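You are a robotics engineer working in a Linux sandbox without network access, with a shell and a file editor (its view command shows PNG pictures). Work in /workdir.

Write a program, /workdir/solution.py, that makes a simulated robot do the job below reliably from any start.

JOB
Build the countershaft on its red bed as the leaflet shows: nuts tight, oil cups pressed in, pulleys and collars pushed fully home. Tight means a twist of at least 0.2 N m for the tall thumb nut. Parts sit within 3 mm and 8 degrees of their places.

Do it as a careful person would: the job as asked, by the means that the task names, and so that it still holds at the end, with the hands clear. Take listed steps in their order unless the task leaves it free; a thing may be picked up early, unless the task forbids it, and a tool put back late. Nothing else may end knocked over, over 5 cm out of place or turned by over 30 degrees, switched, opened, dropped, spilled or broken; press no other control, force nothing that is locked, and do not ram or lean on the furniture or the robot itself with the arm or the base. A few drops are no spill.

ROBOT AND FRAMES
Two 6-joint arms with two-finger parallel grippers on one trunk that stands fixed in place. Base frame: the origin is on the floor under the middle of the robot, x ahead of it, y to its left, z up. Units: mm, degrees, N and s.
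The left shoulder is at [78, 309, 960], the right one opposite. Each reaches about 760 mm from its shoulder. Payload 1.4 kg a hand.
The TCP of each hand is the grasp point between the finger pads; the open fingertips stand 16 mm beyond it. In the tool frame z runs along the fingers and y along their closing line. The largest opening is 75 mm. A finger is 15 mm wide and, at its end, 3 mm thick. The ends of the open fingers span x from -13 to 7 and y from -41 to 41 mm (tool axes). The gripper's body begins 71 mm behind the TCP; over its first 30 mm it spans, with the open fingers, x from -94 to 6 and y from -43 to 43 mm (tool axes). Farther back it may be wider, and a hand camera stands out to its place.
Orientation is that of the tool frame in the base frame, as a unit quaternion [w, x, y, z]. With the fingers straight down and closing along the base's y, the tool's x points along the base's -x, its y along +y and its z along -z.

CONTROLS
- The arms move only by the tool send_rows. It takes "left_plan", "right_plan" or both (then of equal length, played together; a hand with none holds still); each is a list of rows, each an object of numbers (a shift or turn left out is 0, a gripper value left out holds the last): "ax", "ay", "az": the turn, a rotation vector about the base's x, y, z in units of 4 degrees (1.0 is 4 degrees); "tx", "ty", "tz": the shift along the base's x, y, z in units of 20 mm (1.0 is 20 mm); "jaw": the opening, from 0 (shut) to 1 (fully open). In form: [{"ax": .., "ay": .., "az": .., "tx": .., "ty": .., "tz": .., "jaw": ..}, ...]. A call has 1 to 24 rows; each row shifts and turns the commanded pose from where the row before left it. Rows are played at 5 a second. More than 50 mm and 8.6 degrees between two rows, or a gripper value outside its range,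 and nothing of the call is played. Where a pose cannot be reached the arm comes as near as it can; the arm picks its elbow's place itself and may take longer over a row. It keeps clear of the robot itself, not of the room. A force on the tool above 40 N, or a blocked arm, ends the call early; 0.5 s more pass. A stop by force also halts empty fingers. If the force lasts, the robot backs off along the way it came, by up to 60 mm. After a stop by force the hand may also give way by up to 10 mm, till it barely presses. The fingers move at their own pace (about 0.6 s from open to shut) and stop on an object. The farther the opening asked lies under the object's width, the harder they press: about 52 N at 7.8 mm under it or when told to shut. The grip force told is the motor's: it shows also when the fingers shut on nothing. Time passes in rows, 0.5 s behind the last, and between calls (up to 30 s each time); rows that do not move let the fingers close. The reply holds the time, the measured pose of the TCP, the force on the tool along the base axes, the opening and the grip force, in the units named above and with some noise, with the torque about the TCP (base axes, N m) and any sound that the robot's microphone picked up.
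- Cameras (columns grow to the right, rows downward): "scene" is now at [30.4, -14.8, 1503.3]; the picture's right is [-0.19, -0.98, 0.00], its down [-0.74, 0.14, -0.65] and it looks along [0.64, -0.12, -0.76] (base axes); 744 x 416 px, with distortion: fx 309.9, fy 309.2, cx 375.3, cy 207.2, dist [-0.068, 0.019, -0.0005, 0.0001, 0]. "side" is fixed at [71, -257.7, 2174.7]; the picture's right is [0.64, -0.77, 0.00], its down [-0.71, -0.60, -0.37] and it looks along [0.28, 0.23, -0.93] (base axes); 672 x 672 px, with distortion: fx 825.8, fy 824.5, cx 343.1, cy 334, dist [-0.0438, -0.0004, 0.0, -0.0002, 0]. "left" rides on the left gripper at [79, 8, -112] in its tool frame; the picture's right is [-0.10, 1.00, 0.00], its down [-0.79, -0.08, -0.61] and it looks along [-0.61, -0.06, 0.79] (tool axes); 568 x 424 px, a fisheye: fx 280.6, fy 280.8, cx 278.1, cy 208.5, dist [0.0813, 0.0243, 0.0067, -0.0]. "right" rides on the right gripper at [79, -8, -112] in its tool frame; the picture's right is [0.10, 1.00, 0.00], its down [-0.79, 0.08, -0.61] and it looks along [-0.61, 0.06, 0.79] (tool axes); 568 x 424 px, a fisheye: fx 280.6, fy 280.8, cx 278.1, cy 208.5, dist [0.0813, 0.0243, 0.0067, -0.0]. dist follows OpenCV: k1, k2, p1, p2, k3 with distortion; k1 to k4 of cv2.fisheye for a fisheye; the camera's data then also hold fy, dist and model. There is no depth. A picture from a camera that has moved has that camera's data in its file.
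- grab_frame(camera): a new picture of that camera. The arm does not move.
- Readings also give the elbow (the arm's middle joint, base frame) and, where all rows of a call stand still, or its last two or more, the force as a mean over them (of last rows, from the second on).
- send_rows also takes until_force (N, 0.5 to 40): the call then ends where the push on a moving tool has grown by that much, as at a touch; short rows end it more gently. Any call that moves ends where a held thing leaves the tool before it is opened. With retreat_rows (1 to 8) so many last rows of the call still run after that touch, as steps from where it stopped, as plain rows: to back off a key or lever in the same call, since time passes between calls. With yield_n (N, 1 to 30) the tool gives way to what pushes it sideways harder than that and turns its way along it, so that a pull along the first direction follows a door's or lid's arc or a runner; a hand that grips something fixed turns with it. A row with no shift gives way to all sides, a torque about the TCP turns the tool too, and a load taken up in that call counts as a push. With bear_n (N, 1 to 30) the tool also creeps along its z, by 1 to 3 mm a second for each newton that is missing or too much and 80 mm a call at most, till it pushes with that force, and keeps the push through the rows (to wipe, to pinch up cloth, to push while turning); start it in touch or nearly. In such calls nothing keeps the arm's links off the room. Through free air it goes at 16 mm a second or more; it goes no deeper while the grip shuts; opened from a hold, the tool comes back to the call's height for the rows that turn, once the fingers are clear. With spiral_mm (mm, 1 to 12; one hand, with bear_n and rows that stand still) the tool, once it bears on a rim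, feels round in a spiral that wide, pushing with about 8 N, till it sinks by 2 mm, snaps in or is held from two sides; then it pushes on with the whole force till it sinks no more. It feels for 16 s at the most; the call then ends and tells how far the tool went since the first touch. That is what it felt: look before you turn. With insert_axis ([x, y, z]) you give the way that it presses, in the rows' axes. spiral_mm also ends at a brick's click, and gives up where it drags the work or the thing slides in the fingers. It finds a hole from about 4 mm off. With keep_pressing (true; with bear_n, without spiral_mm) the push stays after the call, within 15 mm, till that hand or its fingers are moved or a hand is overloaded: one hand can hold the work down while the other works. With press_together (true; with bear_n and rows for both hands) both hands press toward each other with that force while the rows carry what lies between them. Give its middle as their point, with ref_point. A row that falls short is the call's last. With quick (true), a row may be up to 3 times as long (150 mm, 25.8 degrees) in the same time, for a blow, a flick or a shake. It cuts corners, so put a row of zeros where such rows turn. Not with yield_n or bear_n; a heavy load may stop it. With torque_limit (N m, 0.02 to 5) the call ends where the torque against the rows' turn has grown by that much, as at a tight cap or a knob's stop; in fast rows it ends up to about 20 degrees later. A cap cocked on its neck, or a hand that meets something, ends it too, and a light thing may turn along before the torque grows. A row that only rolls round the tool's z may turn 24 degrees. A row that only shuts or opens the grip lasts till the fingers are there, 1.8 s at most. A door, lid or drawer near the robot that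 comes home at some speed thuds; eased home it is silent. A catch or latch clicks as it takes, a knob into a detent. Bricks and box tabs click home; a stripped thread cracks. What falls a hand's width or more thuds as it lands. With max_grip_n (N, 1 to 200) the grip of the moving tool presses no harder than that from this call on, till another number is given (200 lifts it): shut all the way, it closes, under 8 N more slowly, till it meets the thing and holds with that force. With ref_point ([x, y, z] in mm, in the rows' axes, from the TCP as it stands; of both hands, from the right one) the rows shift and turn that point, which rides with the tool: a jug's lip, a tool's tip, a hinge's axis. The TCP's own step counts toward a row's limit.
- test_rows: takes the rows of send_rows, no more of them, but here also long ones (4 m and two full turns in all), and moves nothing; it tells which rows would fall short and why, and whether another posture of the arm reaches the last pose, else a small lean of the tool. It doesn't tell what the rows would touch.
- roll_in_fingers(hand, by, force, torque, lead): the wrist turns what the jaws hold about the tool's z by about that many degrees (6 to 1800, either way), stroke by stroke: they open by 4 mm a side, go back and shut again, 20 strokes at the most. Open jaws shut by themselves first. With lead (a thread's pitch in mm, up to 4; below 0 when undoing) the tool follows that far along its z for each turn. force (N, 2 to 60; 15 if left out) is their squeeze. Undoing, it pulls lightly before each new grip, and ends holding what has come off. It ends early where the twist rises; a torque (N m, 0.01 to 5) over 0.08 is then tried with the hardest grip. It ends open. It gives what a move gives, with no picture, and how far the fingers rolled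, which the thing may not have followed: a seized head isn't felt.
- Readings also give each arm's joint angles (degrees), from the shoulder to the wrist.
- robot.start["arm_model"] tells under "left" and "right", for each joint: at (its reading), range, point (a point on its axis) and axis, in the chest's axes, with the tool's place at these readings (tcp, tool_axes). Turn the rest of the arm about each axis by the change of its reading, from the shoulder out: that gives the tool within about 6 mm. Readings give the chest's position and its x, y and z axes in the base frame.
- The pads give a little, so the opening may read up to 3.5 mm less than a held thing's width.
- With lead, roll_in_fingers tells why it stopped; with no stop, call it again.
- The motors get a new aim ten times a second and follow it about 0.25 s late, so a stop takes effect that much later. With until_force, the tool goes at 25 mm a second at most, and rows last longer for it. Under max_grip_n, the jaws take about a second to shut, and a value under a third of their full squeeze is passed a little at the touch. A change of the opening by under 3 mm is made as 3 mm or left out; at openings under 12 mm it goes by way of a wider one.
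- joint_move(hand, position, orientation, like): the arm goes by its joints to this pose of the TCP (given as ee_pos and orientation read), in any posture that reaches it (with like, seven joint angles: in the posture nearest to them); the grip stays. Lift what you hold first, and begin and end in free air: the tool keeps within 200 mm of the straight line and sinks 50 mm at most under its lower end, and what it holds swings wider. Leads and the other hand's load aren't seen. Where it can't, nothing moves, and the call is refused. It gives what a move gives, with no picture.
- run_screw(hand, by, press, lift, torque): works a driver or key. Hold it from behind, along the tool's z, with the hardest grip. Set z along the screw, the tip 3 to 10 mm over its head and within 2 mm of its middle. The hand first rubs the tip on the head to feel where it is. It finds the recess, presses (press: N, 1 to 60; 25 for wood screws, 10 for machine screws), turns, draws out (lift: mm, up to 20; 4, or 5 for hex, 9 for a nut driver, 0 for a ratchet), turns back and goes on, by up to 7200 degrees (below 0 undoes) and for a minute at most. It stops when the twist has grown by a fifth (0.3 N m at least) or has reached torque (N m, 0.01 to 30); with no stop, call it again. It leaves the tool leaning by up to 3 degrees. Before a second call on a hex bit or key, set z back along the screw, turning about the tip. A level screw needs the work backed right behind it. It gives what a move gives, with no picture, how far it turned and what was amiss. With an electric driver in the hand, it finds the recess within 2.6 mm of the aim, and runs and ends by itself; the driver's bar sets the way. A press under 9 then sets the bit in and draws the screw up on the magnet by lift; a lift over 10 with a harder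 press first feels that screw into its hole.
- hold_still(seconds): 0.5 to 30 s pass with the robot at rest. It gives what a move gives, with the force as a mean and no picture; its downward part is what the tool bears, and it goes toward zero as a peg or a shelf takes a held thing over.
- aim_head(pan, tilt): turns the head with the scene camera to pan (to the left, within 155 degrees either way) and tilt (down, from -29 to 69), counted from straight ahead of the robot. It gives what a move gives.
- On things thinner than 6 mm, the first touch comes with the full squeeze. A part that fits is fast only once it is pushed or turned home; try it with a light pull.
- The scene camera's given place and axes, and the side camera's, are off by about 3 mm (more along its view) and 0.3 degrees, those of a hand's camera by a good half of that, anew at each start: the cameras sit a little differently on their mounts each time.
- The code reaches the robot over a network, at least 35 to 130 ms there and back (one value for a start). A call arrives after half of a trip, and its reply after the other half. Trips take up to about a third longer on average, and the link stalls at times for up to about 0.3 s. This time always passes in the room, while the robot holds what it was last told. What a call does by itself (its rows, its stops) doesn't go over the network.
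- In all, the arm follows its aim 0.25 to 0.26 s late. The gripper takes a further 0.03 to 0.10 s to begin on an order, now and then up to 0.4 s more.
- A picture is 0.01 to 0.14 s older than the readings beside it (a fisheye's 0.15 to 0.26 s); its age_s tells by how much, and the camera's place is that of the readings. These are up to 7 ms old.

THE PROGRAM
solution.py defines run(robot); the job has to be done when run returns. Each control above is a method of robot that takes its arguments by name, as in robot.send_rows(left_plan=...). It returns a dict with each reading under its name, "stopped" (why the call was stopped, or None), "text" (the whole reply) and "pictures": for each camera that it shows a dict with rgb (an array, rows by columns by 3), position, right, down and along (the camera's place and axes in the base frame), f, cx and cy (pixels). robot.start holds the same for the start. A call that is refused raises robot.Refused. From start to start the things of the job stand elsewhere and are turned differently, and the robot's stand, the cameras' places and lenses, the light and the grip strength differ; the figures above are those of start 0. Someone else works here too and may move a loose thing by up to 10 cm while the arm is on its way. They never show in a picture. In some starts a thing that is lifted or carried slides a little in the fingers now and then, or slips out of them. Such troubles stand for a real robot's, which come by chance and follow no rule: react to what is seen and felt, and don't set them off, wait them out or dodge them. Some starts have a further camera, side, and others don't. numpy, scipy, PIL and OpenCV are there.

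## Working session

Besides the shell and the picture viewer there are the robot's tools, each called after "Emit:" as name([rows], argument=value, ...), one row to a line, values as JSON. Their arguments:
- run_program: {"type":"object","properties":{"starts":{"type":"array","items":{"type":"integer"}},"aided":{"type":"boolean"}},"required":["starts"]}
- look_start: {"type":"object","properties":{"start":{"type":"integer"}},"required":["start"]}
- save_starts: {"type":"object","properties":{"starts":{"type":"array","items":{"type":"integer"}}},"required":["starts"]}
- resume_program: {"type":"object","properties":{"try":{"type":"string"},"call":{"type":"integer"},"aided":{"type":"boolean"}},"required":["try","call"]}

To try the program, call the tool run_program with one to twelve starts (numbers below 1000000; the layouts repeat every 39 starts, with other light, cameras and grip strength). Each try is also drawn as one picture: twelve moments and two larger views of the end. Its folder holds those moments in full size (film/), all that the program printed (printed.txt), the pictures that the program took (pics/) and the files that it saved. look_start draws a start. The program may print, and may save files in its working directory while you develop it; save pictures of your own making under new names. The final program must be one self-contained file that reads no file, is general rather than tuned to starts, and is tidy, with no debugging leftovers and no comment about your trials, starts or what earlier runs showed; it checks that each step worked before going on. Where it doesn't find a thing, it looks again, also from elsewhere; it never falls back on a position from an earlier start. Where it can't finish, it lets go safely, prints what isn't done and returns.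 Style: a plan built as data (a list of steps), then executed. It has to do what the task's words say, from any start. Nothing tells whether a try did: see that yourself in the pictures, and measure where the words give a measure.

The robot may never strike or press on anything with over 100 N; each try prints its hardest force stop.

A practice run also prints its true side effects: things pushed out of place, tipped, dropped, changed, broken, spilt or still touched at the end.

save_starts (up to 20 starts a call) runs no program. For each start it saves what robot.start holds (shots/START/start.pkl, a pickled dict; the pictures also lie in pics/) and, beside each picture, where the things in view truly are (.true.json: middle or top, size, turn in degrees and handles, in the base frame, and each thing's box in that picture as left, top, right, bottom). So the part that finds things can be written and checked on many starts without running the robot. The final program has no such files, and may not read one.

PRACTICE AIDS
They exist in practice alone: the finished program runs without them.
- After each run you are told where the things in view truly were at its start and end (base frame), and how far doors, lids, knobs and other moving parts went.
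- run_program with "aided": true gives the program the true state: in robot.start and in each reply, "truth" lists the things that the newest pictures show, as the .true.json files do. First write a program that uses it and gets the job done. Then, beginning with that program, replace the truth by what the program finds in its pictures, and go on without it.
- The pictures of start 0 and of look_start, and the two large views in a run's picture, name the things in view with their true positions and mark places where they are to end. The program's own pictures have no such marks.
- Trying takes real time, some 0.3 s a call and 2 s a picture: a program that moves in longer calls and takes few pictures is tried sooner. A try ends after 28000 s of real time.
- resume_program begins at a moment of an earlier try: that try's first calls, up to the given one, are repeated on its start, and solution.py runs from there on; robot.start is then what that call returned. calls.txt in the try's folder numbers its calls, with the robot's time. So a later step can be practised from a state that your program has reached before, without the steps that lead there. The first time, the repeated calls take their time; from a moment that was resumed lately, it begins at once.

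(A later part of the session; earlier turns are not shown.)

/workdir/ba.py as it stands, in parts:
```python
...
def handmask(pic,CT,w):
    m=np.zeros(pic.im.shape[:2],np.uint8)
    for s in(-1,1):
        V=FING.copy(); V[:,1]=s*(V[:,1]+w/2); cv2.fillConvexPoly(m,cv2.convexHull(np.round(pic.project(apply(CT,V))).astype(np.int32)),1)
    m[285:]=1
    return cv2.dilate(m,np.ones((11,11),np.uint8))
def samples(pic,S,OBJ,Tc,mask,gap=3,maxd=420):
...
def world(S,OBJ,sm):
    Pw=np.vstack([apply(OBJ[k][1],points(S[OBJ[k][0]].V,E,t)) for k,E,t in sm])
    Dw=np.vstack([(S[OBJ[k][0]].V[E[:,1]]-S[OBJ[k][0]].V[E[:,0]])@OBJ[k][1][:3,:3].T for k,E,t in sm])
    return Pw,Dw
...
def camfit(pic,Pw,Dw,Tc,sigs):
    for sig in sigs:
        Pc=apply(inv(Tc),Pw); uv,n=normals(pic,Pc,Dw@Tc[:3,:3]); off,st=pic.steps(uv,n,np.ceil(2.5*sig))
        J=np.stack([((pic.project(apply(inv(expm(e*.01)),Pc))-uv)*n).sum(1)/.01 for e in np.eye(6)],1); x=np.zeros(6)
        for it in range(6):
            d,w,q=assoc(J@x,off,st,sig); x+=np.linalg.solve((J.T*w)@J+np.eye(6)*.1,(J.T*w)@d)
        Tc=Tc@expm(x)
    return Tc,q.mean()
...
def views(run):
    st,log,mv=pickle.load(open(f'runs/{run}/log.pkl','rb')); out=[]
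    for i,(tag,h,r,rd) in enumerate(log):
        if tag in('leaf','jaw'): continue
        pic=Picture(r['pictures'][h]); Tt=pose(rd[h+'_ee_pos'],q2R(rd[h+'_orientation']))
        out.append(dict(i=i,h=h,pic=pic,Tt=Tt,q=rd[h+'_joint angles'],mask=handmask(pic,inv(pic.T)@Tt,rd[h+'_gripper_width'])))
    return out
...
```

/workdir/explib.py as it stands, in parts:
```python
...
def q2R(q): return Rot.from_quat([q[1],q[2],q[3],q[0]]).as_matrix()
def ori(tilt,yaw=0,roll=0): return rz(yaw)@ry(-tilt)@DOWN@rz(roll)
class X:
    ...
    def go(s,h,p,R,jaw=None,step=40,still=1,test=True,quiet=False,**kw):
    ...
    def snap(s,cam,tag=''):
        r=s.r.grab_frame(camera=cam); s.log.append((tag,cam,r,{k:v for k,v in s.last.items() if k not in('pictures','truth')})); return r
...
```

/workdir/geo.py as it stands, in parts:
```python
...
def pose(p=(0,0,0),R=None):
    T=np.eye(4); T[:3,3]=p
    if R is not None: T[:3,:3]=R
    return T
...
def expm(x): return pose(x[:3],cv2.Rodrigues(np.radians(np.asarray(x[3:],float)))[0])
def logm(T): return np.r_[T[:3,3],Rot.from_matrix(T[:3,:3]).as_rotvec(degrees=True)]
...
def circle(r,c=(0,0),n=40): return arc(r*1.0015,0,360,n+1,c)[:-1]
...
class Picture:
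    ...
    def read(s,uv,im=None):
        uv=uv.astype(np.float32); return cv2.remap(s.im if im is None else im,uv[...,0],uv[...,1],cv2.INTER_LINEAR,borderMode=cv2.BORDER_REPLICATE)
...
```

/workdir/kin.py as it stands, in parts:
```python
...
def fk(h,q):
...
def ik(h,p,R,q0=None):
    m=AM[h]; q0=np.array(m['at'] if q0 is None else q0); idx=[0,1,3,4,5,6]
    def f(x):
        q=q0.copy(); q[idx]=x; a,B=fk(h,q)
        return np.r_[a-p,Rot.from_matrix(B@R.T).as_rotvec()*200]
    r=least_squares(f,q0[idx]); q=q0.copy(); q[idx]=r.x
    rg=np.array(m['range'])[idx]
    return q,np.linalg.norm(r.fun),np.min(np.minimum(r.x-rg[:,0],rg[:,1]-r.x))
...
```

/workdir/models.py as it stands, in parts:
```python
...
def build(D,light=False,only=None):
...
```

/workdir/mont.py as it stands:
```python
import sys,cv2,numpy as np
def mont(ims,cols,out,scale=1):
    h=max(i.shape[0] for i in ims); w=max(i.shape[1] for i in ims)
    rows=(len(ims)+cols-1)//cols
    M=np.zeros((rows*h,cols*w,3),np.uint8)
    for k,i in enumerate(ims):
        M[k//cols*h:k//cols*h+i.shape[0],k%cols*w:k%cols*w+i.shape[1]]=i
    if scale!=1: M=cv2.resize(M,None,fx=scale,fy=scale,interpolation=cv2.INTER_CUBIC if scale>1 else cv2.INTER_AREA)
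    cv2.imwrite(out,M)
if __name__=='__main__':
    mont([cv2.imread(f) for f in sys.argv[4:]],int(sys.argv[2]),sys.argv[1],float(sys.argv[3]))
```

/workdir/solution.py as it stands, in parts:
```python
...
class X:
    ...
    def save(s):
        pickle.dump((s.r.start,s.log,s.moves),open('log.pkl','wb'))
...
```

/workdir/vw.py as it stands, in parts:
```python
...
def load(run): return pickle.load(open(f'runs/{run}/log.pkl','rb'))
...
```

View /workdir/v/a.png

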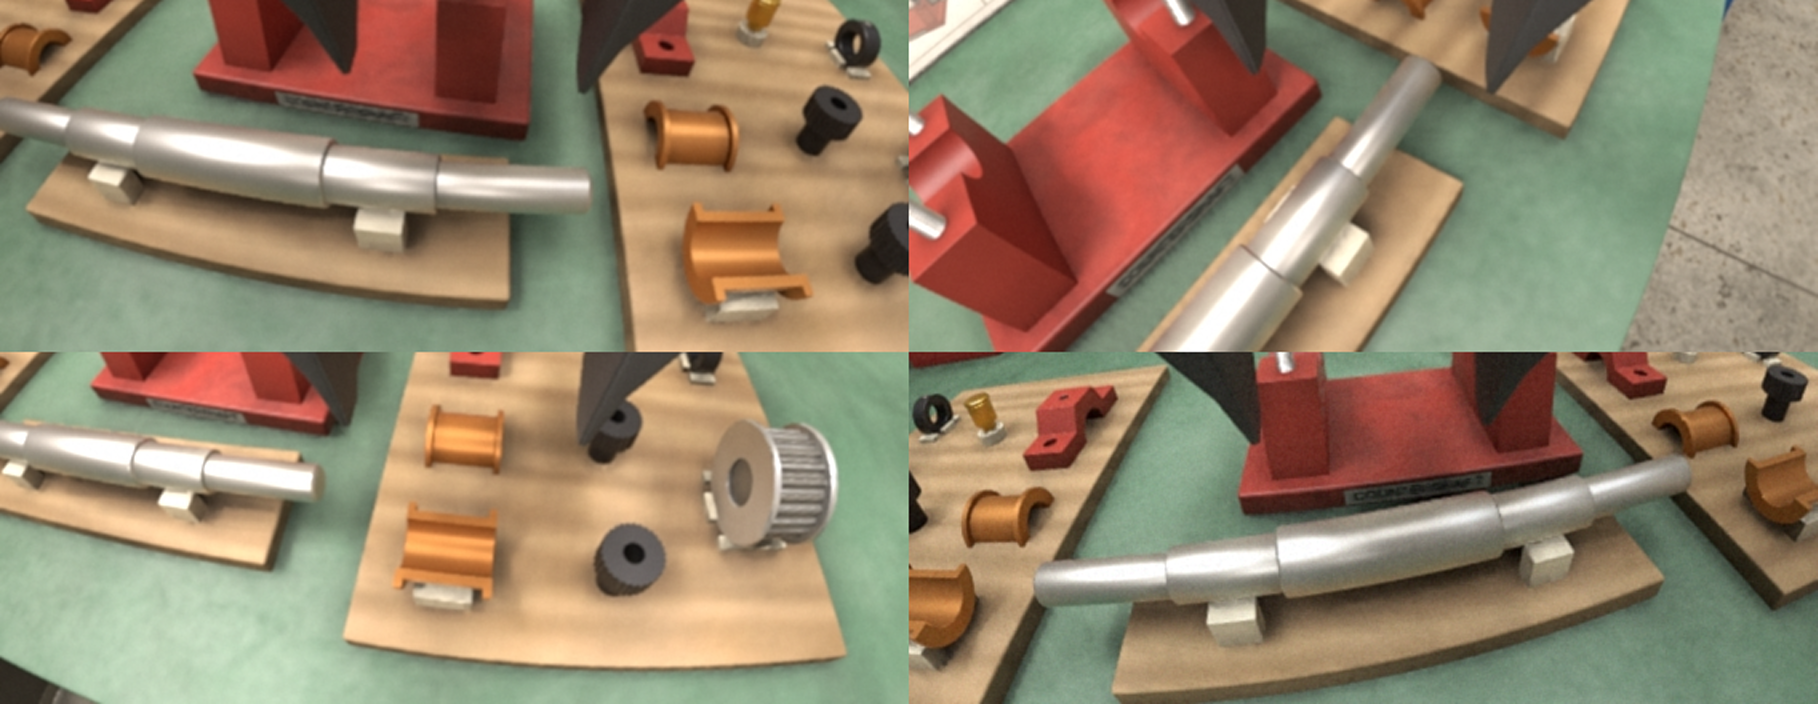

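```bash
cd /workdir; python3 ba2.py >/dev/null; cat > t.py <<'E'
from ba import *
import kin
from scipy.optimize import least_squares
cams,OBJ,D=pickle.load(open('ba2.pkl','rb')); VS=[v for v in views('006_start0') if v['i'] not in(50,52,54,55)]
I=[0,1,3,4,5,6]
for h in('left','right'):
    W=[v for v in VS if v['h']==h]
    for v in W:
        v['qr'],_,_=kin.ik(h,v['Tt'][:3,3],v['Tt'][:3,:3],np.array(v['q']))
    TC=inv(W[0]['Tt'])@W[0]['pic'].T; TC=pose(np.mean([(inv(v['Tt'])@v['pic'].T)[:3,3] for v in W],0),Rot.from_matrix([(inv(v['Tt'])@v['pic'].T)[:3,:3] for v in W]).mean().as_matrix())
    def res(x,mode):
        r=[]
        for v in W:
            q=v['qr'].copy(); q[I]+=x[:6]; 
            if mode>0: q[I]+=x[12:18]*(v['qr'][I]-np.array([0,60,60,40,90,0]))/100
            e=logm(inv(cams[v['i']])@pose(*kin.fk(h,q))@expm(x[6:12])@TC); r.append(e*[1,1,1,3,3,3])
        return np.r_[np.ravel(r),x[6:9]*.3,x[9:12]*5,x[12:]*.05]
    for mode in(0,1):
        s=least_squares(res,np.zeros(18),args=(mode,)); print(h,s.x); print(np.sqrt((s.fun[:6*len(W)].reshape(-1,6)**2).mean(0))/[1,1,1,3,3,3])
        if mode==0: x0=s.x
    for v in W:
        T=cams[v['i']]@inv(expm(x0[6:12])@TC); q,e,_=kin.ik(h,T[:3,3],T[:3,:3],v['qr']); print(v['i'],np.round(v['qr'][I]),(q-v['qr'])[I])
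E
python3 t.py
```

```text
left [ 0.68 -0.74  1.64 -1.86  1.36 -2.24  2.35 -2.36 -4.65  0.04 -0.02  0.01  0.    0.    0.    0.    0.    0.  ]
[1.22 0.73 1.08 0.18 0.15 0.16]
left [ 0.62 -0.88  1.74 -1.7   1.34 -2.2   2.37 -2.24 -2.87  0.01 -0.05  0.01  0.62  0.91 -0.22 -0.87  0.59 -0.19]
[1.09 0.58 1.05 0.14 0.15 0.14]
6 [ 28.  50.  64.  29. 108.  22.] [ 0.62 -0.67  1.41 -1.59  1.44 -2.32]
7 [ 29.  49.  76.  11. 111.  20.] [ 0.63 -0.33  1.02 -1.35  1.41 -2.36]
8 [29. 49. 77.  1. 98.  6.] [ 0.62 -0.31  0.91 -1.31  1.48 -2.37]
9 [ 24.  49.  72.  16.  76. -15.] [ 1.06 -0.42  1.   -1.39  1.86 -2.06]
10 [ 32.  47.  81.   8.  98. -61.] [ 0.83 -0.16  0.68 -1.14  1.66 -2.14]
11 [23. 45. 85.  5. 93. 71.] [ 0.59 -0.44  1.25 -1.58  1.66 -2.57]
12 [27. 45. 73. 17. 95.  6.] [ 0.65 -0.45  1.06 -1.49  1.37 -2.19]
13 [ 30.  44.  75.  35. 104.  26.] [ 0.64 -0.4   1.08 -1.69  1.36 -2.45]
14 [28. 47. 74. 40. 99. 26.] [ 0.96 -0.6   1.36 -1.81  1.45 -2.1 ]
15 [ 33.  49.  71.  38. 103.  31.] [ 0.65 -0.44  1.13 -1.53  1.29 -2.18]
16 [24. 48. 75. 44. 96. 24.] [ 0.92 -0.46  1.35 -1.88  1.59 -1.72]
17 [21. 41. 89. 37. 96. 79.] [ 0.91 -0.82  1.9  -2.19  1.49 -2.23]
18 [11. 49. 72. 54. 91. 11.] [ 0.85 -0.93  1.85 -2.12  1.27 -2.08]
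19 [10. 53. 64. 48. 92. 11.] [ 0.87 -0.81  1.72 -1.83  1.27 -2.06]
20 [10. 55. 64. 25. 95.  8.] [ 0.87 -0.85  1.76 -1.85  1.38 -2.1 ]
21 [ 2. 55. 67. 24. 92.  2.] [ 0.72 -0.88  2.09 -2.14  1.29 -2.27]
22 [ 2. 53. 68. 46. 91.  2.] [ 0.47 -0.91  2.08 -2.19  1.24 -2.3 ]
23 [ 2. 48. 75. 52. 91.  2.] [ 0.5  -0.65  1.61 -2.12  1.26 -2.24]
24 [-6. 48. 75. 52. 90. -6.] [ 0.58 -0.97  2.02 -2.19  1.15 -2.23]
25 [-6. 46. 72. 58. 90. -5.] [ 0.6  -1.11  2.26 -2.41  1.05 -2.32]
26 [-6. 46. 72. 37. 88. -5.] [ 0.43 -1.04  2.   -2.01  1.35 -2.26]
27 [-5. 51. 68. 21. 87. -4.] [ 0.44 -1.09  2.22 -1.76  1.76 -2.36]
28 [-5. 53. 70. 16. 87. -4.] [ 0.42 -1.05  2.06 -1.97  1.43 -2.37]
29 [ -1.  45.  87.  10.  89. -80.] [ 0.66 -0.8   1.7  -1.78  1.36 -2.15]
30 [ -1.  36.  94.  25.  90. -80.] [ 0.62 -0.8   1.49 -1.71  1.12 -2.01]
31 [-12.  37.  91.  28.  85.  69.] [ 0.62 -0.93  1.78 -1.81  1.44 -2.49]
32 [-11.  32. 101.  38.  88.  69.] [ 0.45 -0.94  1.64 -1.84  1.22 -2.3 ]
33 [  8.  30. 103.  38.  91.  88.] [ 0.56 -1.02  1.74 -1.91  1.33 -2.2 ]
34 [ 8. 38. 89. 38. 92. 88.] [ 0.74 -1.02  2.   -2.12  1.22 -2.31]
35 [ 7. 43. 88. 14. 94. 86.] [ 0.8  -0.82  1.82 -1.92  1.42 -2.27]
36 [ 3. 47. 76. 21. 92.  2.] [ 0.77 -0.86  1.67 -1.79  1.35 -2.19]
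right [-0.99  2.28 -3.8   4.77 -1.98 -1.44 -2.91  0.1   3.3   0.04 -0.11 -0.    0.    0.    0.    0.    0.    0.  ]
[2.25 1.74 1.32 0.24 0.14 0.18]
right [-0.65  2.43 -4.27  4.78 -1.98 -1.44 -2.16  0.51  2.82  0.05 -0.09 -0.   -2.73 -0.38  0.52 -1.34 -0.7  -0.32]
[0.75 1.04 0.5  0.2  0.3  0.31]
49 [ 29.  52.  60.  31. 108.  23.] [-1.35  2.42 -4.02  4.67 -2.19 -2.  ]
51 [ 25.  49.  69.  17.  77. -14.] [-1.19  2.43 -4.24  5.52 -1.84 -1.78]
53 [27. 45. 73. 17. 95.  6.] [-1.44  2.05 -3.18  4.47 -2.25 -1.85]
56 [19. 46. 72. 52. 93. 19.] [-0.96  2.47 -4.41  4.91 -1.6  -1.61]
57 [ 9. 50. 71. 25. 95.  8.] [-0.72  2.44 -4.23  5.17 -1.98 -1.26]
58 [ 1. 50. 72. 23. 91.  1.] [-0.76  2.5  -4.27  5.13 -1.99 -0.95]
59 [ 1. 43. 77. 46. 91.  2.] [-0.79  2.74 -4.73  5.24 -1.91 -1.18]
60 [-4. 32. 97. 37. 89. 76.] [-0.3   2.2  -3.61  4.51 -1.74 -0.91]
61 [  8.  33.  96.  37.  92. -72.] [-1.19  2.21 -3.49  4.42 -2.09 -1.3 ]
62 [  7.  39.  92.  15.  93. -74.] [-0.78  2.03 -3.51  4.69 -2.29 -1.2 ]
```

```bash
cd /workdir; cat explib.py > solution.py; cat >> solution.py <<'E'
I=[0,1,3,4,5,6]
def run(robot):
    x=X(robot); h='left'; m=robot.start['arm_model'][h]
    def fk(q6):
        R=np.eye(3); t=np.zeros(3)
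        for i,qi in zip(I,q6):
            a=np.array(m['axis'][i]); a=a/np.linalg.norm(a); p=np.array(m['point'][i])
            Ri=Rot.from_rotvec(a*np.radians(qi-m['at'][i])).as_matrix(); t=t+R@(p-Ri@p); R=R@Ri
        return R@np.array(m['tcp'])+t+[0,0,960],R@Rot.from_matrix(np.array(m['tool_axes']).T).as_matrix()
    x.go(h,[420,280,930],ori(20))
    q0=np.array([25,50,70,15,95,6.]); x.go(h,*fk(q0)); x.moves=[]
    rec=[]
    def gq(q,still=0):
        x.go(h,*fk(q),test=False,quiet=True,still=still); rec.append((q.copy(),x.moves[-1][3]))
    amp=np.array([.8,1.8,-1.5,1.2,1,1])
    for u in list(np.linspace(0,1,11))+[1,1]+list(np.linspace(1,-1,21))+[-1,-1]+list(np.linspace(-1,0.8,46)): gq(q0+amp*u)
    rng=np.random.default_rng(1)
    for k in range(6):
        gq(q0+rng.normal(size=6)*2)
        rows=[]; p0,R0=x.cmd[h]; band=np.array([.45,1.3,-1,.7,.6,.6])
        for j,a in enumerate(list(np.linspace(1.6,.7,10))+[0]):
            p,R=fk(q0+band*a*(-1)**j); d=p-p0; w=Rot.from_matrix(R@R0.T).as_rotvec(degrees=True); p0,R0=p,R
            rows.append(dict(tx=d[0]/20,ty=d[1]/20,tz=d[2]/20,ax=w[0]/4,ay=w[1]/4,az=w[2]/4))
        r=robot.send_rows(left_plan=rows); x.cmd[h]=(p0,R0); print('dither',np.array(r['left_ee_pos'])-p0,r['left_joint angles'],r['clock'])
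    def show(n,r): print(n,r['left_ee_pos'],r['left_orientation'],r['left_force'],r['left_torque'],r['stopped'],r['clock'],[l for l in r['text'].split('\n') if not l.startswith(('left_','right_','chest','head','clock','left joints'))])
    x.go(h,[640,130,850],ori(35,-20),jaw=0); x.go(h,[640,130,775],ori(35,-20))
    show('touch',robot.send_rows(left_plan=[dict(tz=-.1)]*20,until_force=5))
    show('zero',robot.send_rows(left_plan=[{}]*2))
    for k in range(5): show('down',robot.send_rows(left_plan=[dict(tz=-.2),{},{}]))
    for k in range(4): show('up',robot.send_rows(left_plan=[dict(tz=.5),{},{}]))
    show('bear',robot.send_rows(left_plan=[{}]*10,bear_n=8,insert_axis=[0,0,-1]))
    show('zero',robot.send_rows(left_plan=[{}]*2))
    for k in range(3): show('up',robot.send_rows(left_plan=[dict(tz=.5),{},{}]))
    x.snap('side'); x.snap('scene')
    pickle.dump((rec,x.log),open('log.pkl','wb'))
E
```

```text
(no output)
```

Emit:
run_program(starts=[0])

```text
start 0: the program crashed; ended at 83 s after 96 calls; force stops 0; side effects: none; picture: runs/007_start0/film.png
truly, at the start (base frame, mm): countershaft bed middle [587.0, 4.0, 786.0], turned -92.0 degrees; bearing shell middle [465.0, 212.0, 765.0], turned -90.0 degrees; bearing shell middle [530.0, 212.0, 761.0], turned -90.0 degrees; bearing cap middle [615.0, 212.0, 765.0], turned -90.0 degrees; bearing shell middle [465.0, -152.0, 765.0], turned -90.0 degrees; bearing shell middle [530.0, -152.0, 761.0], turned -90.0 degrees; bearing cap middle [615.0, -152.0, 765.0], turned -90.0 degrees; stepped countershaft middle [479.0, 27.0, 774.0], turned -87.0 degrees; brass spacer ring middle [465.0, 348.0, 765.0], turned -90.0 degrees; vee pulley middle [551.0, 348.0, 781.0], turned -90.0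 degrees; black stop collar middle [636.0, 348.0, 767.0], turned -90.0 degrees; flanged belt pulley middle [499.0, -288.0, 779.0], turned -90.0 degrees; black stop collar middle [600.0, -288.0, 767.0], turned -90.0 degrees; tall thumb nut middle [465.0, 280.0, 766.0], turned -90.0 degrees; tall thumb nut middle [530.0, 280.0, 766.0], turned -90.0 degrees; oil cup middle [615.0, 280.0, 769.0], turned -90.0 degrees
truly, at the end (base frame, mm): countershaft bed middle [587.0, 4.0, 786.0], turned -92.0 degrees; bearing shell middle [465.0, 212.0, 765.0], turned -90.0 degrees; bearing shell middle [530.0, 212.0, 761.0], turned -90.0 degrees; bearing cap middle [615.0, 212.0, 765.0], turned -90.0 degrees; bearing shell middle [465.0, -152.0, 765.0], turned -90.0 degrees; bearing shell middle [530.0, -152.0, 761.0], turned -90.0 degrees; bearing cap middle [615.0, -152.0, 765.0], turned -90.0 degrees; stepped countershaft middle [479.0, 27.0, 774.0], turned -87.0 degrees; brass spacer ring middle [465.0, 348.0, 765.0], turned -90.0 degrees; vee pulley middle [551.0, 348.0, 781.0], turned -90.0 degrees; black stop collar middle [636.0, 348.0, 767.0], turned -90.0 degrees; flanged belt pulley middle [499.0, -288.0, 779.0], turned -90.0 degrees; black stop collar middle [600.0, -288.0, 767.0], turned -90.0 degrees; tall thumb nut middle [465.0, 280.0, 766.0], turned -90.0 degrees; tall thumb nut middle [530.0, 280.0, 766.0], turned -90.0 degrees; oil cup middle [615.0, 280.0, 769.0], turned -90.0 degrees
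left go [420 280 930] err [-1.6  1.4  4.8] [-0.5 -0.3 -0.4] F [-0.5, 1.1, 0.8] None t 2.0
left go [610.8  54.1 858.4] err [-1.1  2.7  2.4] [-0.4  0.6  0.3] F [-1.6, 1.6, 0.2] None t 4.5
dither [-0.80921365  1.44781766 -3.65818428] [24.8, 50.2, 0.0, 70.2, 15.0, 94.5, 5.8] 71.3
dither [-0.50921365  2.54781766 -1.15818428] [24.7, 50.0, 0.0, 70.1, 15.4, 94.5, 5.6] 74.8
dither [ 1.19078635  2.34781766 -0.75818428] [24.7, 50.2, 0.0, 69.7, 15.3, 94.6, 5.8] 78.3
dither [-0.00921365  0.54781766  1.74181572] [24.9, 49.8, 0.0, 69.9, 15.3, 94.5, 5.7] 81.8
Traceback (most recent call last):
  File "solution.py", line 57, in run
    r=robot.send_rows(left_plan=rows); x.cmd[h]=(p0,R0); print('dither',np.array(r['left_ee_pos'])-p0,r['left_joint angles'],r['clock'])
Refused: row 1 steps farther than a row can; nothing moved
```

```bash
cd /workdir; sed -i 's/gq(q0+rng.normal(size=6)\*2)/gq(q0+rng.normal(size=6)*.7)/; s/for k in range(6):/for k in range(3):/' solution.py; cat > rr.sh <<'E'
#!/bin/bash
ls -d runs/*_start* | sort | tail -${1:-1}
E
chmod +x rr.sh
```

```text
(no output)
```

Emit:
run_program(starts=[0])

```text
start 0: the program ran to its end; ended at 104 s after 114 calls; force stops 0; side effects: none; picture: runs/008_start0/film.png
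truly, at the start (base frame, mm): countershaft bed middle [587.0, 4.0, 786.0], turned -92.0 degrees; bearing shell middle [465.0, 212.0, 765.0], turned -90.0 degrees; bearing shell middle [530.0, 212.0, 761.0], turned -90.0 degrees; bearing cap middle [615.0, 212.0, 765.0], turned -90.0 degrees; bearing shell middle [465.0, -152.0, 765.0], turned -90.0 degrees; bearing shell middle [530.0, -152.0, 761.0], turned -90.0 degrees; bearing cap middle [615.0, -152.0, 765.0], turned -90.0 degrees; stepped countershaft middle [479.0, 27.0, 774.0], turned -87.0 degrees; brass spacer ring middle [465.0, 348.0, 765.0], turned -90.0 degrees; vee pulley middle [551.0, 348.0, 781.0], turned -90.0 degrees; black stop collar middle [636.0, 348.0, 767.0], turned -90.0 degrees; flanged belt pulley middle [499.0, -288.0, 779.0], turned -90.0 degrees; black stop collar middle [600.0, -288.0, 767.0], turned -90.0 degrees; tall thumb nut middle [465.0, 280.0, 766.0], turned -90.0 degrees; tall thumb nut middle [530.0, 280.0, 766.0], turned -90.0 degrees; oil cup middle [615.0, 280.0, 769.0], turned -90.0 degrees
truly, at the end (base frame, mm): countershaft bed middle [587.0, 4.0, 786.0], turned -92.0 degrees; bearing shell middle [465.0, 212.0, 765.0], turned -90.0 degrees; bearing shell middle [530.0, 212.0, 761.0], turned -90.0 degrees; bearing cap middle [615.0, 212.0, 765.0], turned -90.0 degrees; bearing shell middle [465.0, -152.0, 765.0], turned -90.0 degrees; bearing shell middle [530.0, -152.0, 761.0], turned -90.0 degrees; bearing cap middle [615.0, -152.0, 765.0], turned -90.0 degrees; stepped countershaft middle [479.0, 27.0, 774.0], turned -87.0 degrees; brass spacer ring middle [465.0, 348.0, 765.0], turned -90.0 degrees; vee pulley middle [551.0, 348.0, 781.0], turned -90.0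 degrees; black stop collar middle [636.0, 348.0, 767.0], turned -90.0 degrees; flanged belt pulley middle [499.0, -288.0, 779.0], turned -90.0 degrees; black stop collar middle [600.0, -288.0, 767.0], turned -90.0 degrees; tall thumb nut middle [465.0, 280.0, 766.0], turned -90.0 degrees; tall thumb nut middle [530.0, 280.0, 766.0], turned -90.0 degrees; oil cup middle [615.0, 280.0, 769.0], turned -90.0 degrees
, 0.2] None t 4.5
dither [-1.20921365  2.04781766 -3.35818428] [24.8, 50.2, 0.0, 70.2, 15.2, 94.5, 5.7] 71.3
dither [-0.30921365  1.74781766 -0.45818428] [24.7, 50.0, 0.0, 69.9, 15.5, 94.3, 5.8] 74.8
dither [ 0.69078635  1.74781766 -0.45818428] [24.7, 50.1, 0.0, 69.8, 15.2, 94.3, 5.7] 78.3
left go [640 130 850] err [-0.2 -0.5  6.6] [-0.2 -0.4  0. ] F [-2.9, 1.1, 0.0] None t 79.7
left go [640 130 775] err [ 2.1 -0.7 10. ] [-0.2 -0.9 -0.1] F [-0.1, 0.5, 0.2] None t 81.0
touch [644.2, 128.1, 756.4] [0.305, 0.165, 0.936, -0.053] [-0.7, 0.4, 3.1] [0.03, 0.02, 0.03] stopped in row 20 (left hand): the force on the tool changed by as much as was asked; the commanded pose now lies on the row's line, as far along as the tool got 85.4 ["stopped in row 20 (left hand): the force on the tool changed by as much as was asked; the commanded pose now lies on the row's line, as far along as the tool got"]
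zero [644.2, 128.1, 756.4] [0.305, 0.165, 0.936, -0.053] [-1.4, -0.6, 2.1] [-0.01, -0.02, 0.01] None 86.4 []
down [644.1, 127.7, 756.2] [0.305, 0.165, 0.937, -0.052] [-1.6, -0.5, 2.7] [0.02, 0.05, 0.02] None 87.6 []
down [644.2, 128.1, 756.0] [0.304, 0.166, 0.937, -0.053] [-0.9, 0.4, 1.9] [-0.01, 0.01, 0.01] None 88.7 []
down [645.1, 127.2, 755.7] [0.307, 0.166, 0.936, -0.053] [-2.9, 0.1, 2.2] [0.02, 0.05, 0.01] None 89.9 []
down [645.3, 127.5, 755.5] [0.307, 0.165, 0.936, -0.053] [-3.2, 1.3, 3.9] [0.01, 0.03, -0.01] None 91.0 []
down [645.2, 127.4, 755.2] [0.307, 0.166, 0.936, -0.053] [-4.4, 1.8, 5.7] [-0.01, 0.03, -0.02] None 92.2 []
up [645.2, 127.2, 755.7] [0.308, 0.166, 0.935, -0.053] [-3.8, 0.7, 5.3] [0.05, 0.06, -0.03] None 93.4 []
up [645.4, 127.7, 756.2] [0.307, 0.165, 0.936, -0.053] [-1.0, -0.4, 1.9] [0.03, 0.05, 0.01] None 94.5 []
up [644.9, 127.8, 756.8] [0.307, 0.165, 0.936, -0.053] [1.4, -0.6, 0.8] [-0.02, -0.02, -0.01] None 95.7 []
up [637.8, 130.0, 758.3] [0.291, 0.166, 0.941, -0.051] [-0.9, -0.4, -1.3] [0.01, -0.03, 0.01] None 96.9 []
bear [647.4, 127.0, 755.5] [0.312, 0.165, 0.934, -0.054] [-2.0, 1.7, 4.0] [-0.02, 0.06, 0.01] None 99.4 []
zero [647.3, 126.7, 755.8] [0.312, 0.166, 0.934, -0.054] [-2.1, 0.9, 2.4] [-0.02, 0.02, 0.0] None 100.4 []
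up [647.2, 126.5, 756.2] [0.312, 0.166, 0.934, -0.054] [0.0, -0.1, 3.3] [-0.01, 0.03, 0.0] None 101.5 []
up [647.2, 126.4, 756.7] [0.312, 0.166, 0.934, -0.054] [0.8, -0.2, 0.4] [0.01, -0.03, 0.02] None 102.7 []
up [639.5, 128.9, 757.4] [0.295, 0.166, 0.939, -0.052] [0.7, -0.2, -0.7] [0.0, -0.02, -0.01] None 103.9 []
```

```bash
cd /workdir; cat > t.py <<'E'
import pickle,numpy as np,cv2,glob,kin
from scipy.optimize import least_squares
from explib import *
rec,log=pickle.load(open(sorted(glob.glob('runs/*/log.pkl'))[-1],'rb')); I=[0,1,3,4,5,6]
def est(r):
    q=np.array(r['left_joint angles']); p=np.array(r['left_ee_pos']); R=q2R(r['left_orientation'])
    def f(x):
        qq=q.copy(); qq[I]=x; a,B=kin.fk('left',qq); return np.r_[(a-p)/.1,Rot.from_matrix(B@R.T).as_rotvec(degrees=True)/.06,(x-q[I])/.04]
    return least_squares(f,q[I]).x
C=np.array([q for q,r in rec[:82]]); M=np.array([est(r) for q,r in rec[:82]]); q0=np.array([25,50,70,15,95,6.])
im=np.full((600,1200,3),255,np.uint8)
for j in range(6):
    y0=150+300*(j//3); x0=400*(j%3)+10; cv2.line(im,(x0,y0),(x0+380,y0),(200,200,200))
    for A,c in((C,(0,0,255)),(M,(255,0,0))):
        for k in range(82): cv2.circle(im,(int(x0+k*4.6),int(y0-(A[k,j]-q0[j])*80)),2,c,-1)
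cv2.imwrite('v/a.png',im)
a=log[0][2]['pictures']['side']['rgb'][:,:,::-1]; b=log[1][2]['pictures']['scene']['rgb'][:,:,::-1]
from mont import mont
mont([a[100:400,150:450],b[80:380,100:400]],2,'v/b.png',2)
E
python3 t.py
```

```text
(no output)
```

View /workdir/v/a.png

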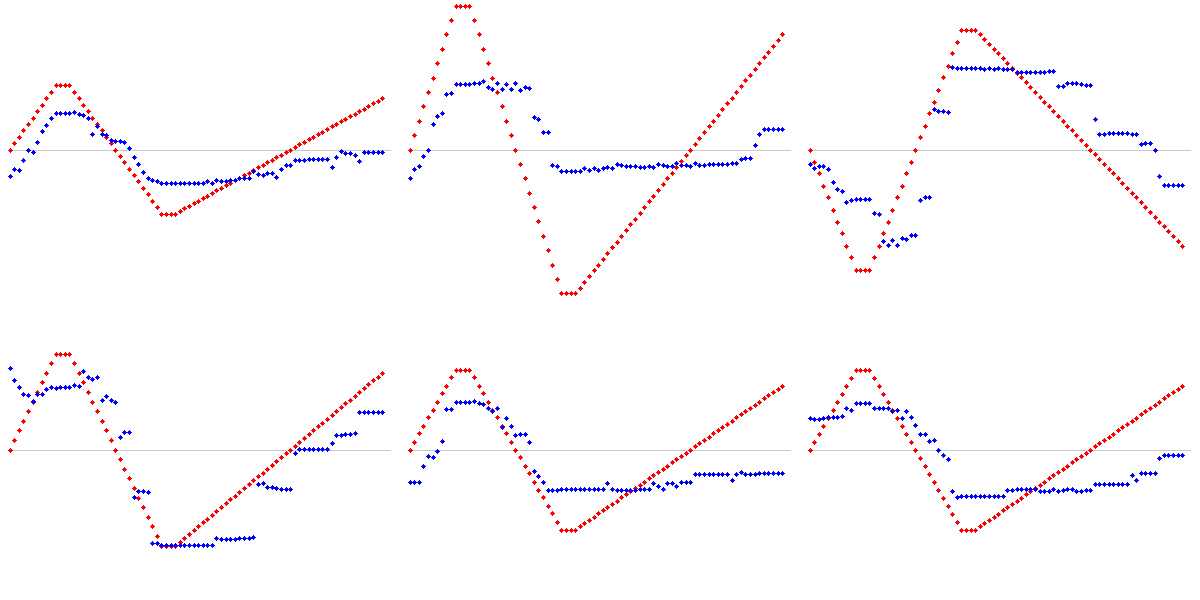

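View /workdir/v/b.png

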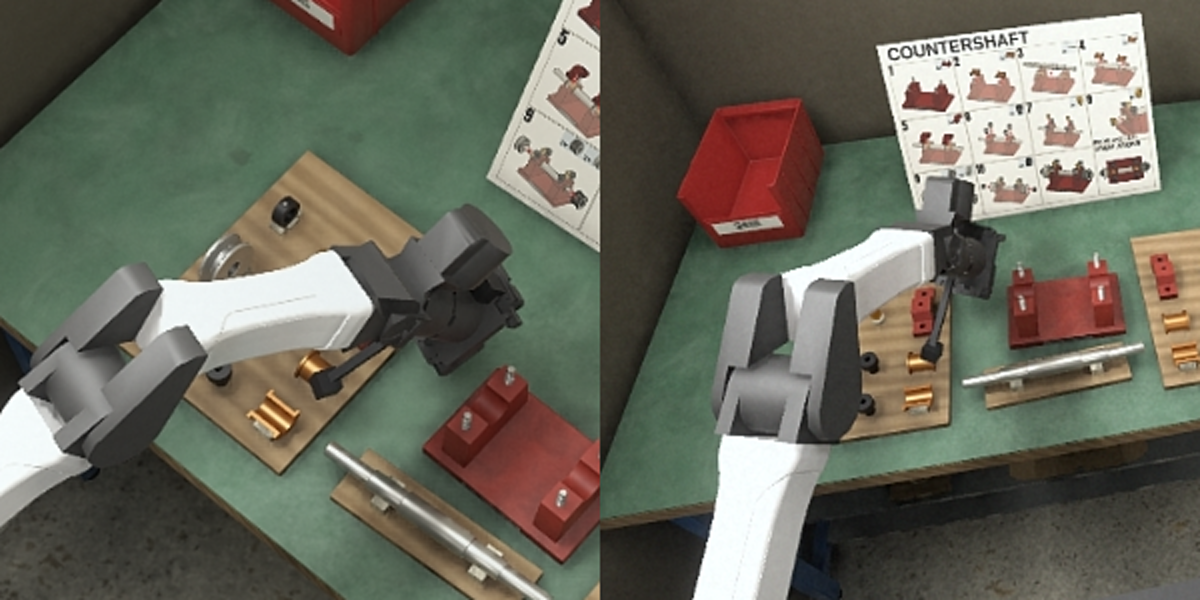

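```bash
cd /workdir; cat >> t.py <<'E'
np.set_printoptions(precision=2,suppress=True,linewidth=170)
def jac(q6):
    q=np.zeros(7); q[I]=q6; p,R=kin.fk('left',q); J=[]
    for i in I:
        q2=q.copy(); q2[i]+=.01; p2,R2=kin.fk('left',q2); J.append(np.r_[(p2-p)/1000,Rot.from_matrix(R2@R.T).as_rotvec()]/np.radians(.01))
    return np.array(J).T,p
J,p0=jac(q0); print(J[:3]*17.45)
tau=np.array([J.T@np.r_[r['left_force'],r['left_torque']] for q,r in rec[:82]])
for j in range(6): print(j,np.polyfit((C-M)[:,j],tau[:,j],1),np.std(tau[:,j]-np.polyval(np.polyfit((C-M)[:,j],tau[:,j],1),(C-M)[:,j])))
for k in list(range(0,36))+list(range(50,82,2)): print(k,C[k]-q0,np.array(rec[k][1]['left_joint angles'])[I]-q0,np.array(rec[k][1]['left_ee_pos'])-p0,jac(C[k])[1]-p0)
E
python3 t.py
```

```text
[[ -4.29  -1.61  -4.29  -3.17   1.11  -0.23]
 [ -9.61   0.75   2.     1.48   2.68  -0.73]
 [  0.   -10.18  -6.65  -2.42   0.12   0.01]]
0 [-0.4   0.05] 0.3115687143009384
1 [-0.09  0.13] 0.3422424551672829
2 [-0.43  0.12] 0.3360847827993277
3 [0.22 0.09] 0.2828343989685588
4 [ 0.07 -0.01] 0.09001841150262054
5 [-0.06  0.01] 0.03311518881493466
0 [0. 0. 0. 0. 0. 0.] [-0.3 -0.3 -0.2  1.  -0.4  0.4] [-1.11  2.75  2.44] [0. 0. 0.]
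1 [ 0.08  0.18 -0.15  0.12  0.1   0.1 ] [-0.3 -0.2 -0.2  0.9 -0.4  0.4] [-0.91  1.65  1.84] [-0.28 -0.56 -1.11]
2 [ 0.16  0.36 -0.3   0.24  0.2   0.2 ] [-0.3 -0.2 -0.2  0.8 -0.4  0.4] [-0.81  1.65  1.44] [-0.57 -1.12 -2.22]
3 [ 0.24  0.54 -0.45  0.36  0.3   0.3 ] [-0.1 -0.1 -0.2  0.7 -0.2  0.4] [-0.91  0.95  0.54] [-0.86 -1.68 -3.34]
4 [ 0.32  0.72 -0.6   0.48  0.4   0.4 ] [ 0.   0.  -0.2  0.7 -0.1  0.4] [-1.21  0.05  0.04] [-1.15 -2.24 -4.45]
5 [ 0.4   0.9  -0.75  0.6   0.5   0.5 ] [ 0.   0.3 -0.4  0.6 -0.1  0.4] [-0.71  0.05 -2.06] [-1.45 -2.79 -5.56]
6 [ 0.48  1.08 -0.9   0.72  0.6   0.6 ] [ 0.1  0.4 -0.5  0.7  0.   0.4] [-1.21 -0.85 -2.66] [-1.75 -3.34 -6.67]
7 [ 0.56  1.26 -1.05  0.84  0.7   0.7 ] [ 0.2  0.5 -0.5  0.7  0.1  0.4] [-1.71 -1.95 -2.76] [-2.05 -3.9  -7.79]
8 [ 0.64  1.44 -1.2   0.96  0.8   0.8 ] [ 0.3  0.7 -0.6  0.8  0.5  0.5] [-1.51 -1.75 -4.46] [-2.35 -4.45 -8.9 ]
9 [ 0.72  1.62 -1.35  1.08  0.9   0.9 ] [ 0.4  0.7 -0.6  0.8  0.5  0.5] [-2.11 -2.35 -4.76] [ -2.66  -4.99 -10.01]
10 [ 0.8  1.8 -1.5  1.2  1.   1. ] [ 0.5  0.8 -0.6  0.8  0.6  0.6] [-2.51 -2.65 -6.06] [ -2.97  -5.54 -11.12]
11 [ 0.8  1.8 -1.5  1.2  1.   1. ] [ 0.5  0.8 -0.6  0.8  0.6  0.6] [-2.51 -2.65 -5.96] [ -2.97  -5.54 -11.12]
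12 [ 0.8  1.8 -1.5  1.2  1.   1. ] [ 0.5  0.8 -0.6  0.8  0.6  0.6] [-2.51 -2.65 -5.96] [ -2.97  -5.54 -11.12]
13 [ 0.8  1.8 -1.5  1.2  1.   1. ] [ 0.5  0.8 -0.6  0.8  0.6  0.6] [-2.51 -2.65 -5.96] [ -2.97  -5.54 -11.12]
14 [ 0.72  1.62 -1.35  1.08  0.9   0.9 ] [ 0.5  0.8 -0.8  0.8  0.6  0.5] [-1.91 -3.05 -4.96] [ -2.66  -4.99 -10.01]
15 [ 0.64  1.44 -1.2   0.96  0.8   0.8 ] [ 0.4  0.8 -0.8  0.8  0.6  0.5] [-1.81 -2.95 -4.96] [-2.35 -4.45 -8.9 ]
16 [ 0.56  1.26 -1.05  0.84  0.7   0.7 ] [ 0.4  0.9 -1.1  1.   0.6  0.5] [-1.01 -3.25 -3.46] [-2.05 -3.9  -7.79]
17 [ 0.48  1.08 -0.9   0.72  0.6   0.6 ] [ 0.4  0.8 -1.2  0.9  0.5  0.5] [-0.31 -3.25 -2.06] [-1.75 -3.34 -6.67]
18 [ 0.4   0.9  -0.75  0.6   0.5   0.5 ] [ 0.2  0.8 -1.1  0.9  0.5  0.5] [ 0.49 -1.25 -2.16] [-1.45 -2.79 -5.56]
19 [ 0.32  0.72 -0.6   0.48  0.4   0.4 ] [ 0.3  0.8 -1.2  0.9  0.5  0.5] [ 0.09 -2.25 -2.66] [-1.15 -2.24 -4.45]
20 [ 0.24  0.54 -0.45  0.36  0.3   0.3 ] [ 0.2  0.8 -1.1  0.6  0.3  0.4] [ 0.89 -2.15 -1.76] [-0.86 -1.68 -3.34]
21 [ 0.16  0.36 -0.3   0.24  0.2   0.2 ] [ 0.2  0.8 -1.1  0.7  0.4  0.5] [ 0.89 -1.65 -2.56] [-0.57 -1.12 -2.22]
22 [ 0.08  0.18 -0.15  0.12  0.1   0.1 ] [ 0.1  0.7 -1.1  0.6  0.3  0.4] [ 1.09 -1.35 -2.06] [-0.28 -0.56 -1.11]
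23 [0. 0. 0. 0. 0. 0.] [ 0.1  0.8 -1.1  0.6  0.2  0.3] [ 0.99 -1.35 -2.76] [0. 0. 0.]
24 [-0.08 -0.18  0.15 -0.12 -0.1  -0.1 ] [ 0.1  0.7 -0.6  0.2  0.2  0.2] [ 0.79 -1.15 -3.86] [0.28 0.56 1.11]
25 [-0.16 -0.36  0.3  -0.24 -0.2  -0.2 ] [ 0.1  0.8 -0.6  0.2  0.2  0.2] [ 0.39 -0.75 -4.46] [0.56 1.13 2.22]
26 [-0.24 -0.54  0.45 -0.36 -0.3  -0.3 ] [ 0.   0.8 -0.6  0.2  0.1  0.1] [ 0.59 -0.25 -4.36] [0.83 1.69 3.34]
27 [-0.32 -0.72  0.6  -0.48 -0.4  -0.4 ] [-0.1  0.4  0.5 -0.6 -0.3  0.1] [-0.91  0.45 -6.06] [1.1  2.26 4.45]
28 [-0.4  -0.9   0.75 -0.6  -0.5  -0.5 ] [-0.2  0.4  0.5 -0.5 -0.3  0. ] [-0.61  1.35 -5.76] [1.37 2.83 5.56]
29 [-0.48 -1.08  0.9  -0.72 -0.6  -0.6 ] [-0.3  0.2  0.5 -0.5 -0.4 -0.1] [-0.01  2.05 -4.26] [1.63 3.4  6.67]
30 [-0.56 -1.26  1.05 -0.84 -0.7  -0.7 ] [-0.4  0.2  0.5 -0.5 -0.5 -0.1] [ 0.39  2.45 -4.06] [1.89 3.97 7.79]
31 [-0.64 -1.44  1.2  -0.96 -0.8  -0.8 ] [-0.4 -0.2  1.  -1.2 -0.5 -0.5] [ 0.69  2.85 -2.16] [2.15 4.55 8.9 ]
32 [-0.72 -1.62  1.35 -1.08 -0.9  -0.9 ] [-0.4 -0.2  1.  -1.2 -0.5 -0.6] [ 0.89  3.05 -1.86] [ 2.4   5.12 10.01]
33 [-0.8 -1.8  1.5 -1.2 -1.  -1. ] [-0.4 -0.3  1.  -1.2 -0.5 -0.6] [ 1.19  3.25 -1.26] [ 2.65  5.7  11.12]
34 [-0.8 -1.8  1.5 -1.2 -1.  -1. ] [-0.4 -0.3  1.  -1.2 -0.5 -0.6] [ 1.19  3.25 -1.26] [ 2.65  5.7  11.12]
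35 [-0.8 -1.8  1.5 -1.2 -1.  -1. ] [-0.4 -0.3  1.  -1.2 -0.5 -0.6] [ 1.19  3.25 -1.26] [ 2.65  5.7  11.12]
50 [-0.35 -0.79  0.66 -0.53 -0.44 -0.44] [-0.3 -0.2  1.  -1.1 -0.5 -0.5] [ 0.79  2.65 -1.66] [1.21 2.49 4.89]
52 [-0.29 -0.65  0.54 -0.43 -0.36 -0.36] [-0.3 -0.2  1.  -1.1 -0.5 -0.5] [ 0.79  2.65 -1.76] [0.99 2.03 4.  ]
54 [-0.22 -0.5   0.42 -0.34 -0.28 -0.28] [-0.3 -0.2  0.8 -0.4 -0.5 -0.5] [-0.81  2.95 -2.46] [0.77 1.58 3.11]
56 [-0.16 -0.36  0.3  -0.24 -0.2  -0.2 ] [-0.3 -0.2  0.8 -0.5 -0.4 -0.5] [-0.91  2.85 -2.26] [0.56 1.13 2.22]
58 [-0.1  -0.22  0.18 -0.14 -0.12 -0.12] [-0.3 -0.2  0.8 -0.5 -0.5 -0.5] [-0.71  3.35 -2.66] [0.34 0.68 1.33]
60 [-0.03 -0.07  0.06 -0.05 -0.04 -0.04] [-0.2 -0.2  0.8 -0.5 -0.4 -0.5] [-1.11  1.95 -2.26] [0.11 0.23 0.44]
62 [ 0.03  0.07 -0.06  0.05  0.04  0.04] [-0.1 -0.2  0.4  0.  -0.3 -0.4] [-0.81  1.35 -0.76] [-0.11 -0.22 -0.44]
64 [ 0.1   0.22 -0.18  0.14  0.12  0.12] [-0.1 -0.2  0.2  0.  -0.3 -0.4] [-0.21  1.05  0.54] [-0.34 -0.67 -1.33]
66 [ 0.16  0.36 -0.3   0.24  0.2   0.2 ] [-0.1 -0.2  0.2  0.  -0.3 -0.4] [-0.31  0.95  0.44] [-0.57 -1.12 -2.22]
68 [ 0.22  0.5  -0.42  0.34  0.28  0.28] [-0.1 -0.2  0.2  0.  -0.3 -0.4] [-0.31  0.95  0.44] [-0.8  -1.57 -3.11]
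70 [ 0.29  0.65 -0.54  0.43  0.36  0.36] [-0.2 -0.2  0.2  0.1 -0.4 -0.3] [-0.21  1.75  0.14] [-1.03 -2.01 -4.  ]
72 [ 0.35  0.79 -0.66  0.53  0.44  0.44] [ 0.  -0.1  0.1  0.2 -0.3 -0.3] [-0.81 -0.05  0.34] [-1.27 -2.46 -4.89]
74 [ 0.42  0.94 -0.78  0.62  0.52  0.52] [-0.1 -0.1  0.1  0.2 -0.3 -0.3] [-0.81  0.15  0.04] [-1.51 -2.9  -5.78]
76 [ 0.48  1.08 -0.9   0.72  0.6   0.6 ] [-0.1  0.2 -0.3  0.5 -0.3 -0.1] [-0.01  0.85 -0.96] [-1.75 -3.34 -6.67]
78 [ 0.54  1.22 -1.02  0.82  0.68  0.68] [ 0.   0.3 -0.4  0.5 -0.3 -0.1] [-0.21 -0.45 -0.86] [-1.99 -3.79 -7.56]
80 [ 0.61  1.37 -1.14  0.91  0.76  0.76] [ 0.   0.3 -0.4  0.5 -0.3 -0.1] [-0.21 -0.45 -0.86] [-2.23 -4.23 -8.45]
```

```bash
cd /workdir; python3 - <<'E'
s=open('solution.py').read()
s=s[:s.index("    amp=np.array")]+'''    amp=np.array([.8,1.8,-1.5,1.2,1,1])
    def gs(q): gq(q); x.snap(h,q.copy())
    for u in list(np.linspace(0,1,5))+list(np.linspace(.9,-1,14)): gs(q0+amp*u)
    gs(q0)
    for j in range(4):
        for u in [.5,1,1.5,2,1.5,1,.5,0,-.5,-1,-1.5,-2,0]: gs(q0+np.eye(6)[j]*u*(1,1.3,1.3,1)[j]*(.6 if j==0 else 1))
    x.save()
'''
open('solution.py','w').write(s)
E
cat > t.py <<'E'
from ba import *
import glob,kin
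from scipy.optimize import least_squares
cams,OBJ,D=pickle.load(open('ba2.pkl','rb')); S=build(D); I=[0,1,3,4,5,6]
st,log,mv=pickle.load(open(sorted(glob.glob('runs/*/log.pkl'))[-1],'rb'))
x0=np.array([0.68,-0.74,1.64,-1.86,1.36,-2.24,2.35,-2.36,-4.65,0.04,-0.02,0.01]); h='left'; q0=np.array([25,50,70,15,95,6.])
E0=None; out=[]
for qc,_,r,rd in log:
    pic=Picture(r['pictures'][h]); Tt=pose(rd[h+'_ee_pos'],q2R(rd[h+'_orientation']))
    if E0 is None:
        TC=inv(Tt)@pic.T; q=np.array(rd[h+'_joint angles']); q[I]+=x0[:6]; T=pose(*kin.fk(h,q))@expm(x0[6:])@TC; sg=(3,2,1,.8)
    else: T=pic.T@E0; sg=(2,1,.8)
    Pw,Dw=world(S,OBJ,samples(pic,S,OBJ,T,handmask(pic,inv(TC),75))); T,qq=camfit(pic,Pw,Dw,T,sg)
    if E0 is None: E0=inv(pic.T)@T; G=Tt@inv(T@inv(TC)); p0=Tt[:3,3]
    Tr=G@T@inv(TC); Rd=pic.T@inv(TC)
    print(qc-q0,'rd',np.array(rd[h+'_joint angles'])[I]-q0,Rd[:3,3]-p0,'true-rd',Tr[:3,3]-Rd[:3,3],Rot.from_matrix(Tr[:3,:3]@Rd[:3,:3].T).as_rotvec(degrees=True))
E
```

```text
(no output)
```

Emit:
run_program(starts=[0])

```text
start 0: the program ran to its end; ended at 65 s after 148 calls; force stops 0; side effects: none; picture: runs/009_start0/film.png
truly, at the start (base frame, mm): countershaft bed middle [587.0, 4.0, 786.0], turned -92.0 degrees; bearing shell middle [465.0, 212.0, 765.0], turned -90.0 degrees; bearing shell middle [530.0, 212.0, 761.0], turned -90.0 degrees; bearing cap middle [615.0, 212.0, 765.0], turned -90.0 degrees; bearing shell middle [465.0, -152.0, 765.0], turned -90.0 degrees; bearing shell middle [530.0, -152.0, 761.0], turned -90.0 degrees; bearing cap middle [615.0, -152.0, 765.0], turned -90.0 degrees; stepped countershaft middle [479.0, 27.0, 774.0], turned -87.0 degrees; brass spacer ring middle [465.0, 348.0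, 765.0], turned -90.0 degrees; vee pulley middle [551.0, 348.0, 781.0], turned -90.0 degrees; black stop collar middle [636.0, 348.0, 767.0], turned -90.0 degrees; flanged belt pulley middle [499.0, -288.0, 779.0], turned -90.0 degrees; black stop collar middle [600.0, -288.0, 767.0], turned -90.0 degrees; tall thumb nut middle [465.0, 280.0, 766.0], turned -90.0 degrees; tall thumb nut middle [530.0, 280.0, 766.0], turned -90.0 degrees; oil cup middle [615.0, 280.0, 769.0], turned -90.0 degrees
truly, at the end (base frame, mm): countershaft bed middle [587.0, 4.0, 786.0], turned -92.0 degrees; bearing shell middle [465.0, 212.0, 765.0], turned -90.0 degrees; bearing shell middle [530.0, 212.0, 761.0], turned -90.0 degrees; bearing cap middle [615.0, 212.0, 765.0], turned -90.0 degrees; bearing shell middle [465.0, -152.0, 765.0], turned -90.0 degrees; bearing shell middle [530.0, -152.0, 761.0], turned -90.0 degrees; bearing cap middle [615.0, -152.0, 765.0], turned -90.0 degrees; stepped countershaft middle [479.0, 27.0, 774.0], turned -87.0 degrees; brass spacer ring middle [465.0, 348.0, 765.0], turned -90.0 degrees; vee pulley middle [551.0, 348.0, 781.0], turned -90.0 degrees; black stop collar middle [636.0, 348.0, 767.0], turned -90.0 degrees; flanged belt pulley middle [499.0, -288.0, 779.0], turned -90.0 degrees; black stop collar middle [600.0, -288.0, 767.0], turned -90.0 degrees; tall thumb nut middle [465.0, 280.0, 766.0], turned -90.0 degrees; tall thumb nut middle [530.0, 280.0, 766.0], turned -90.0 degrees; oil cup middle [615.0, 280.0, 769.0], turned -90.0 degrees
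left go [420 280 930] err [-1.6  1.4  4.8] [-0.5 -0.3 -0.4] F [-0.5, 1.1, 0.8] None t 2.0
left go [610.8  54.1 858.4] err [-1.1  2.7  2.4] [-0.4  0.6  0.3] F [-1.6, 1.6, 0.2] None t 4.5
```

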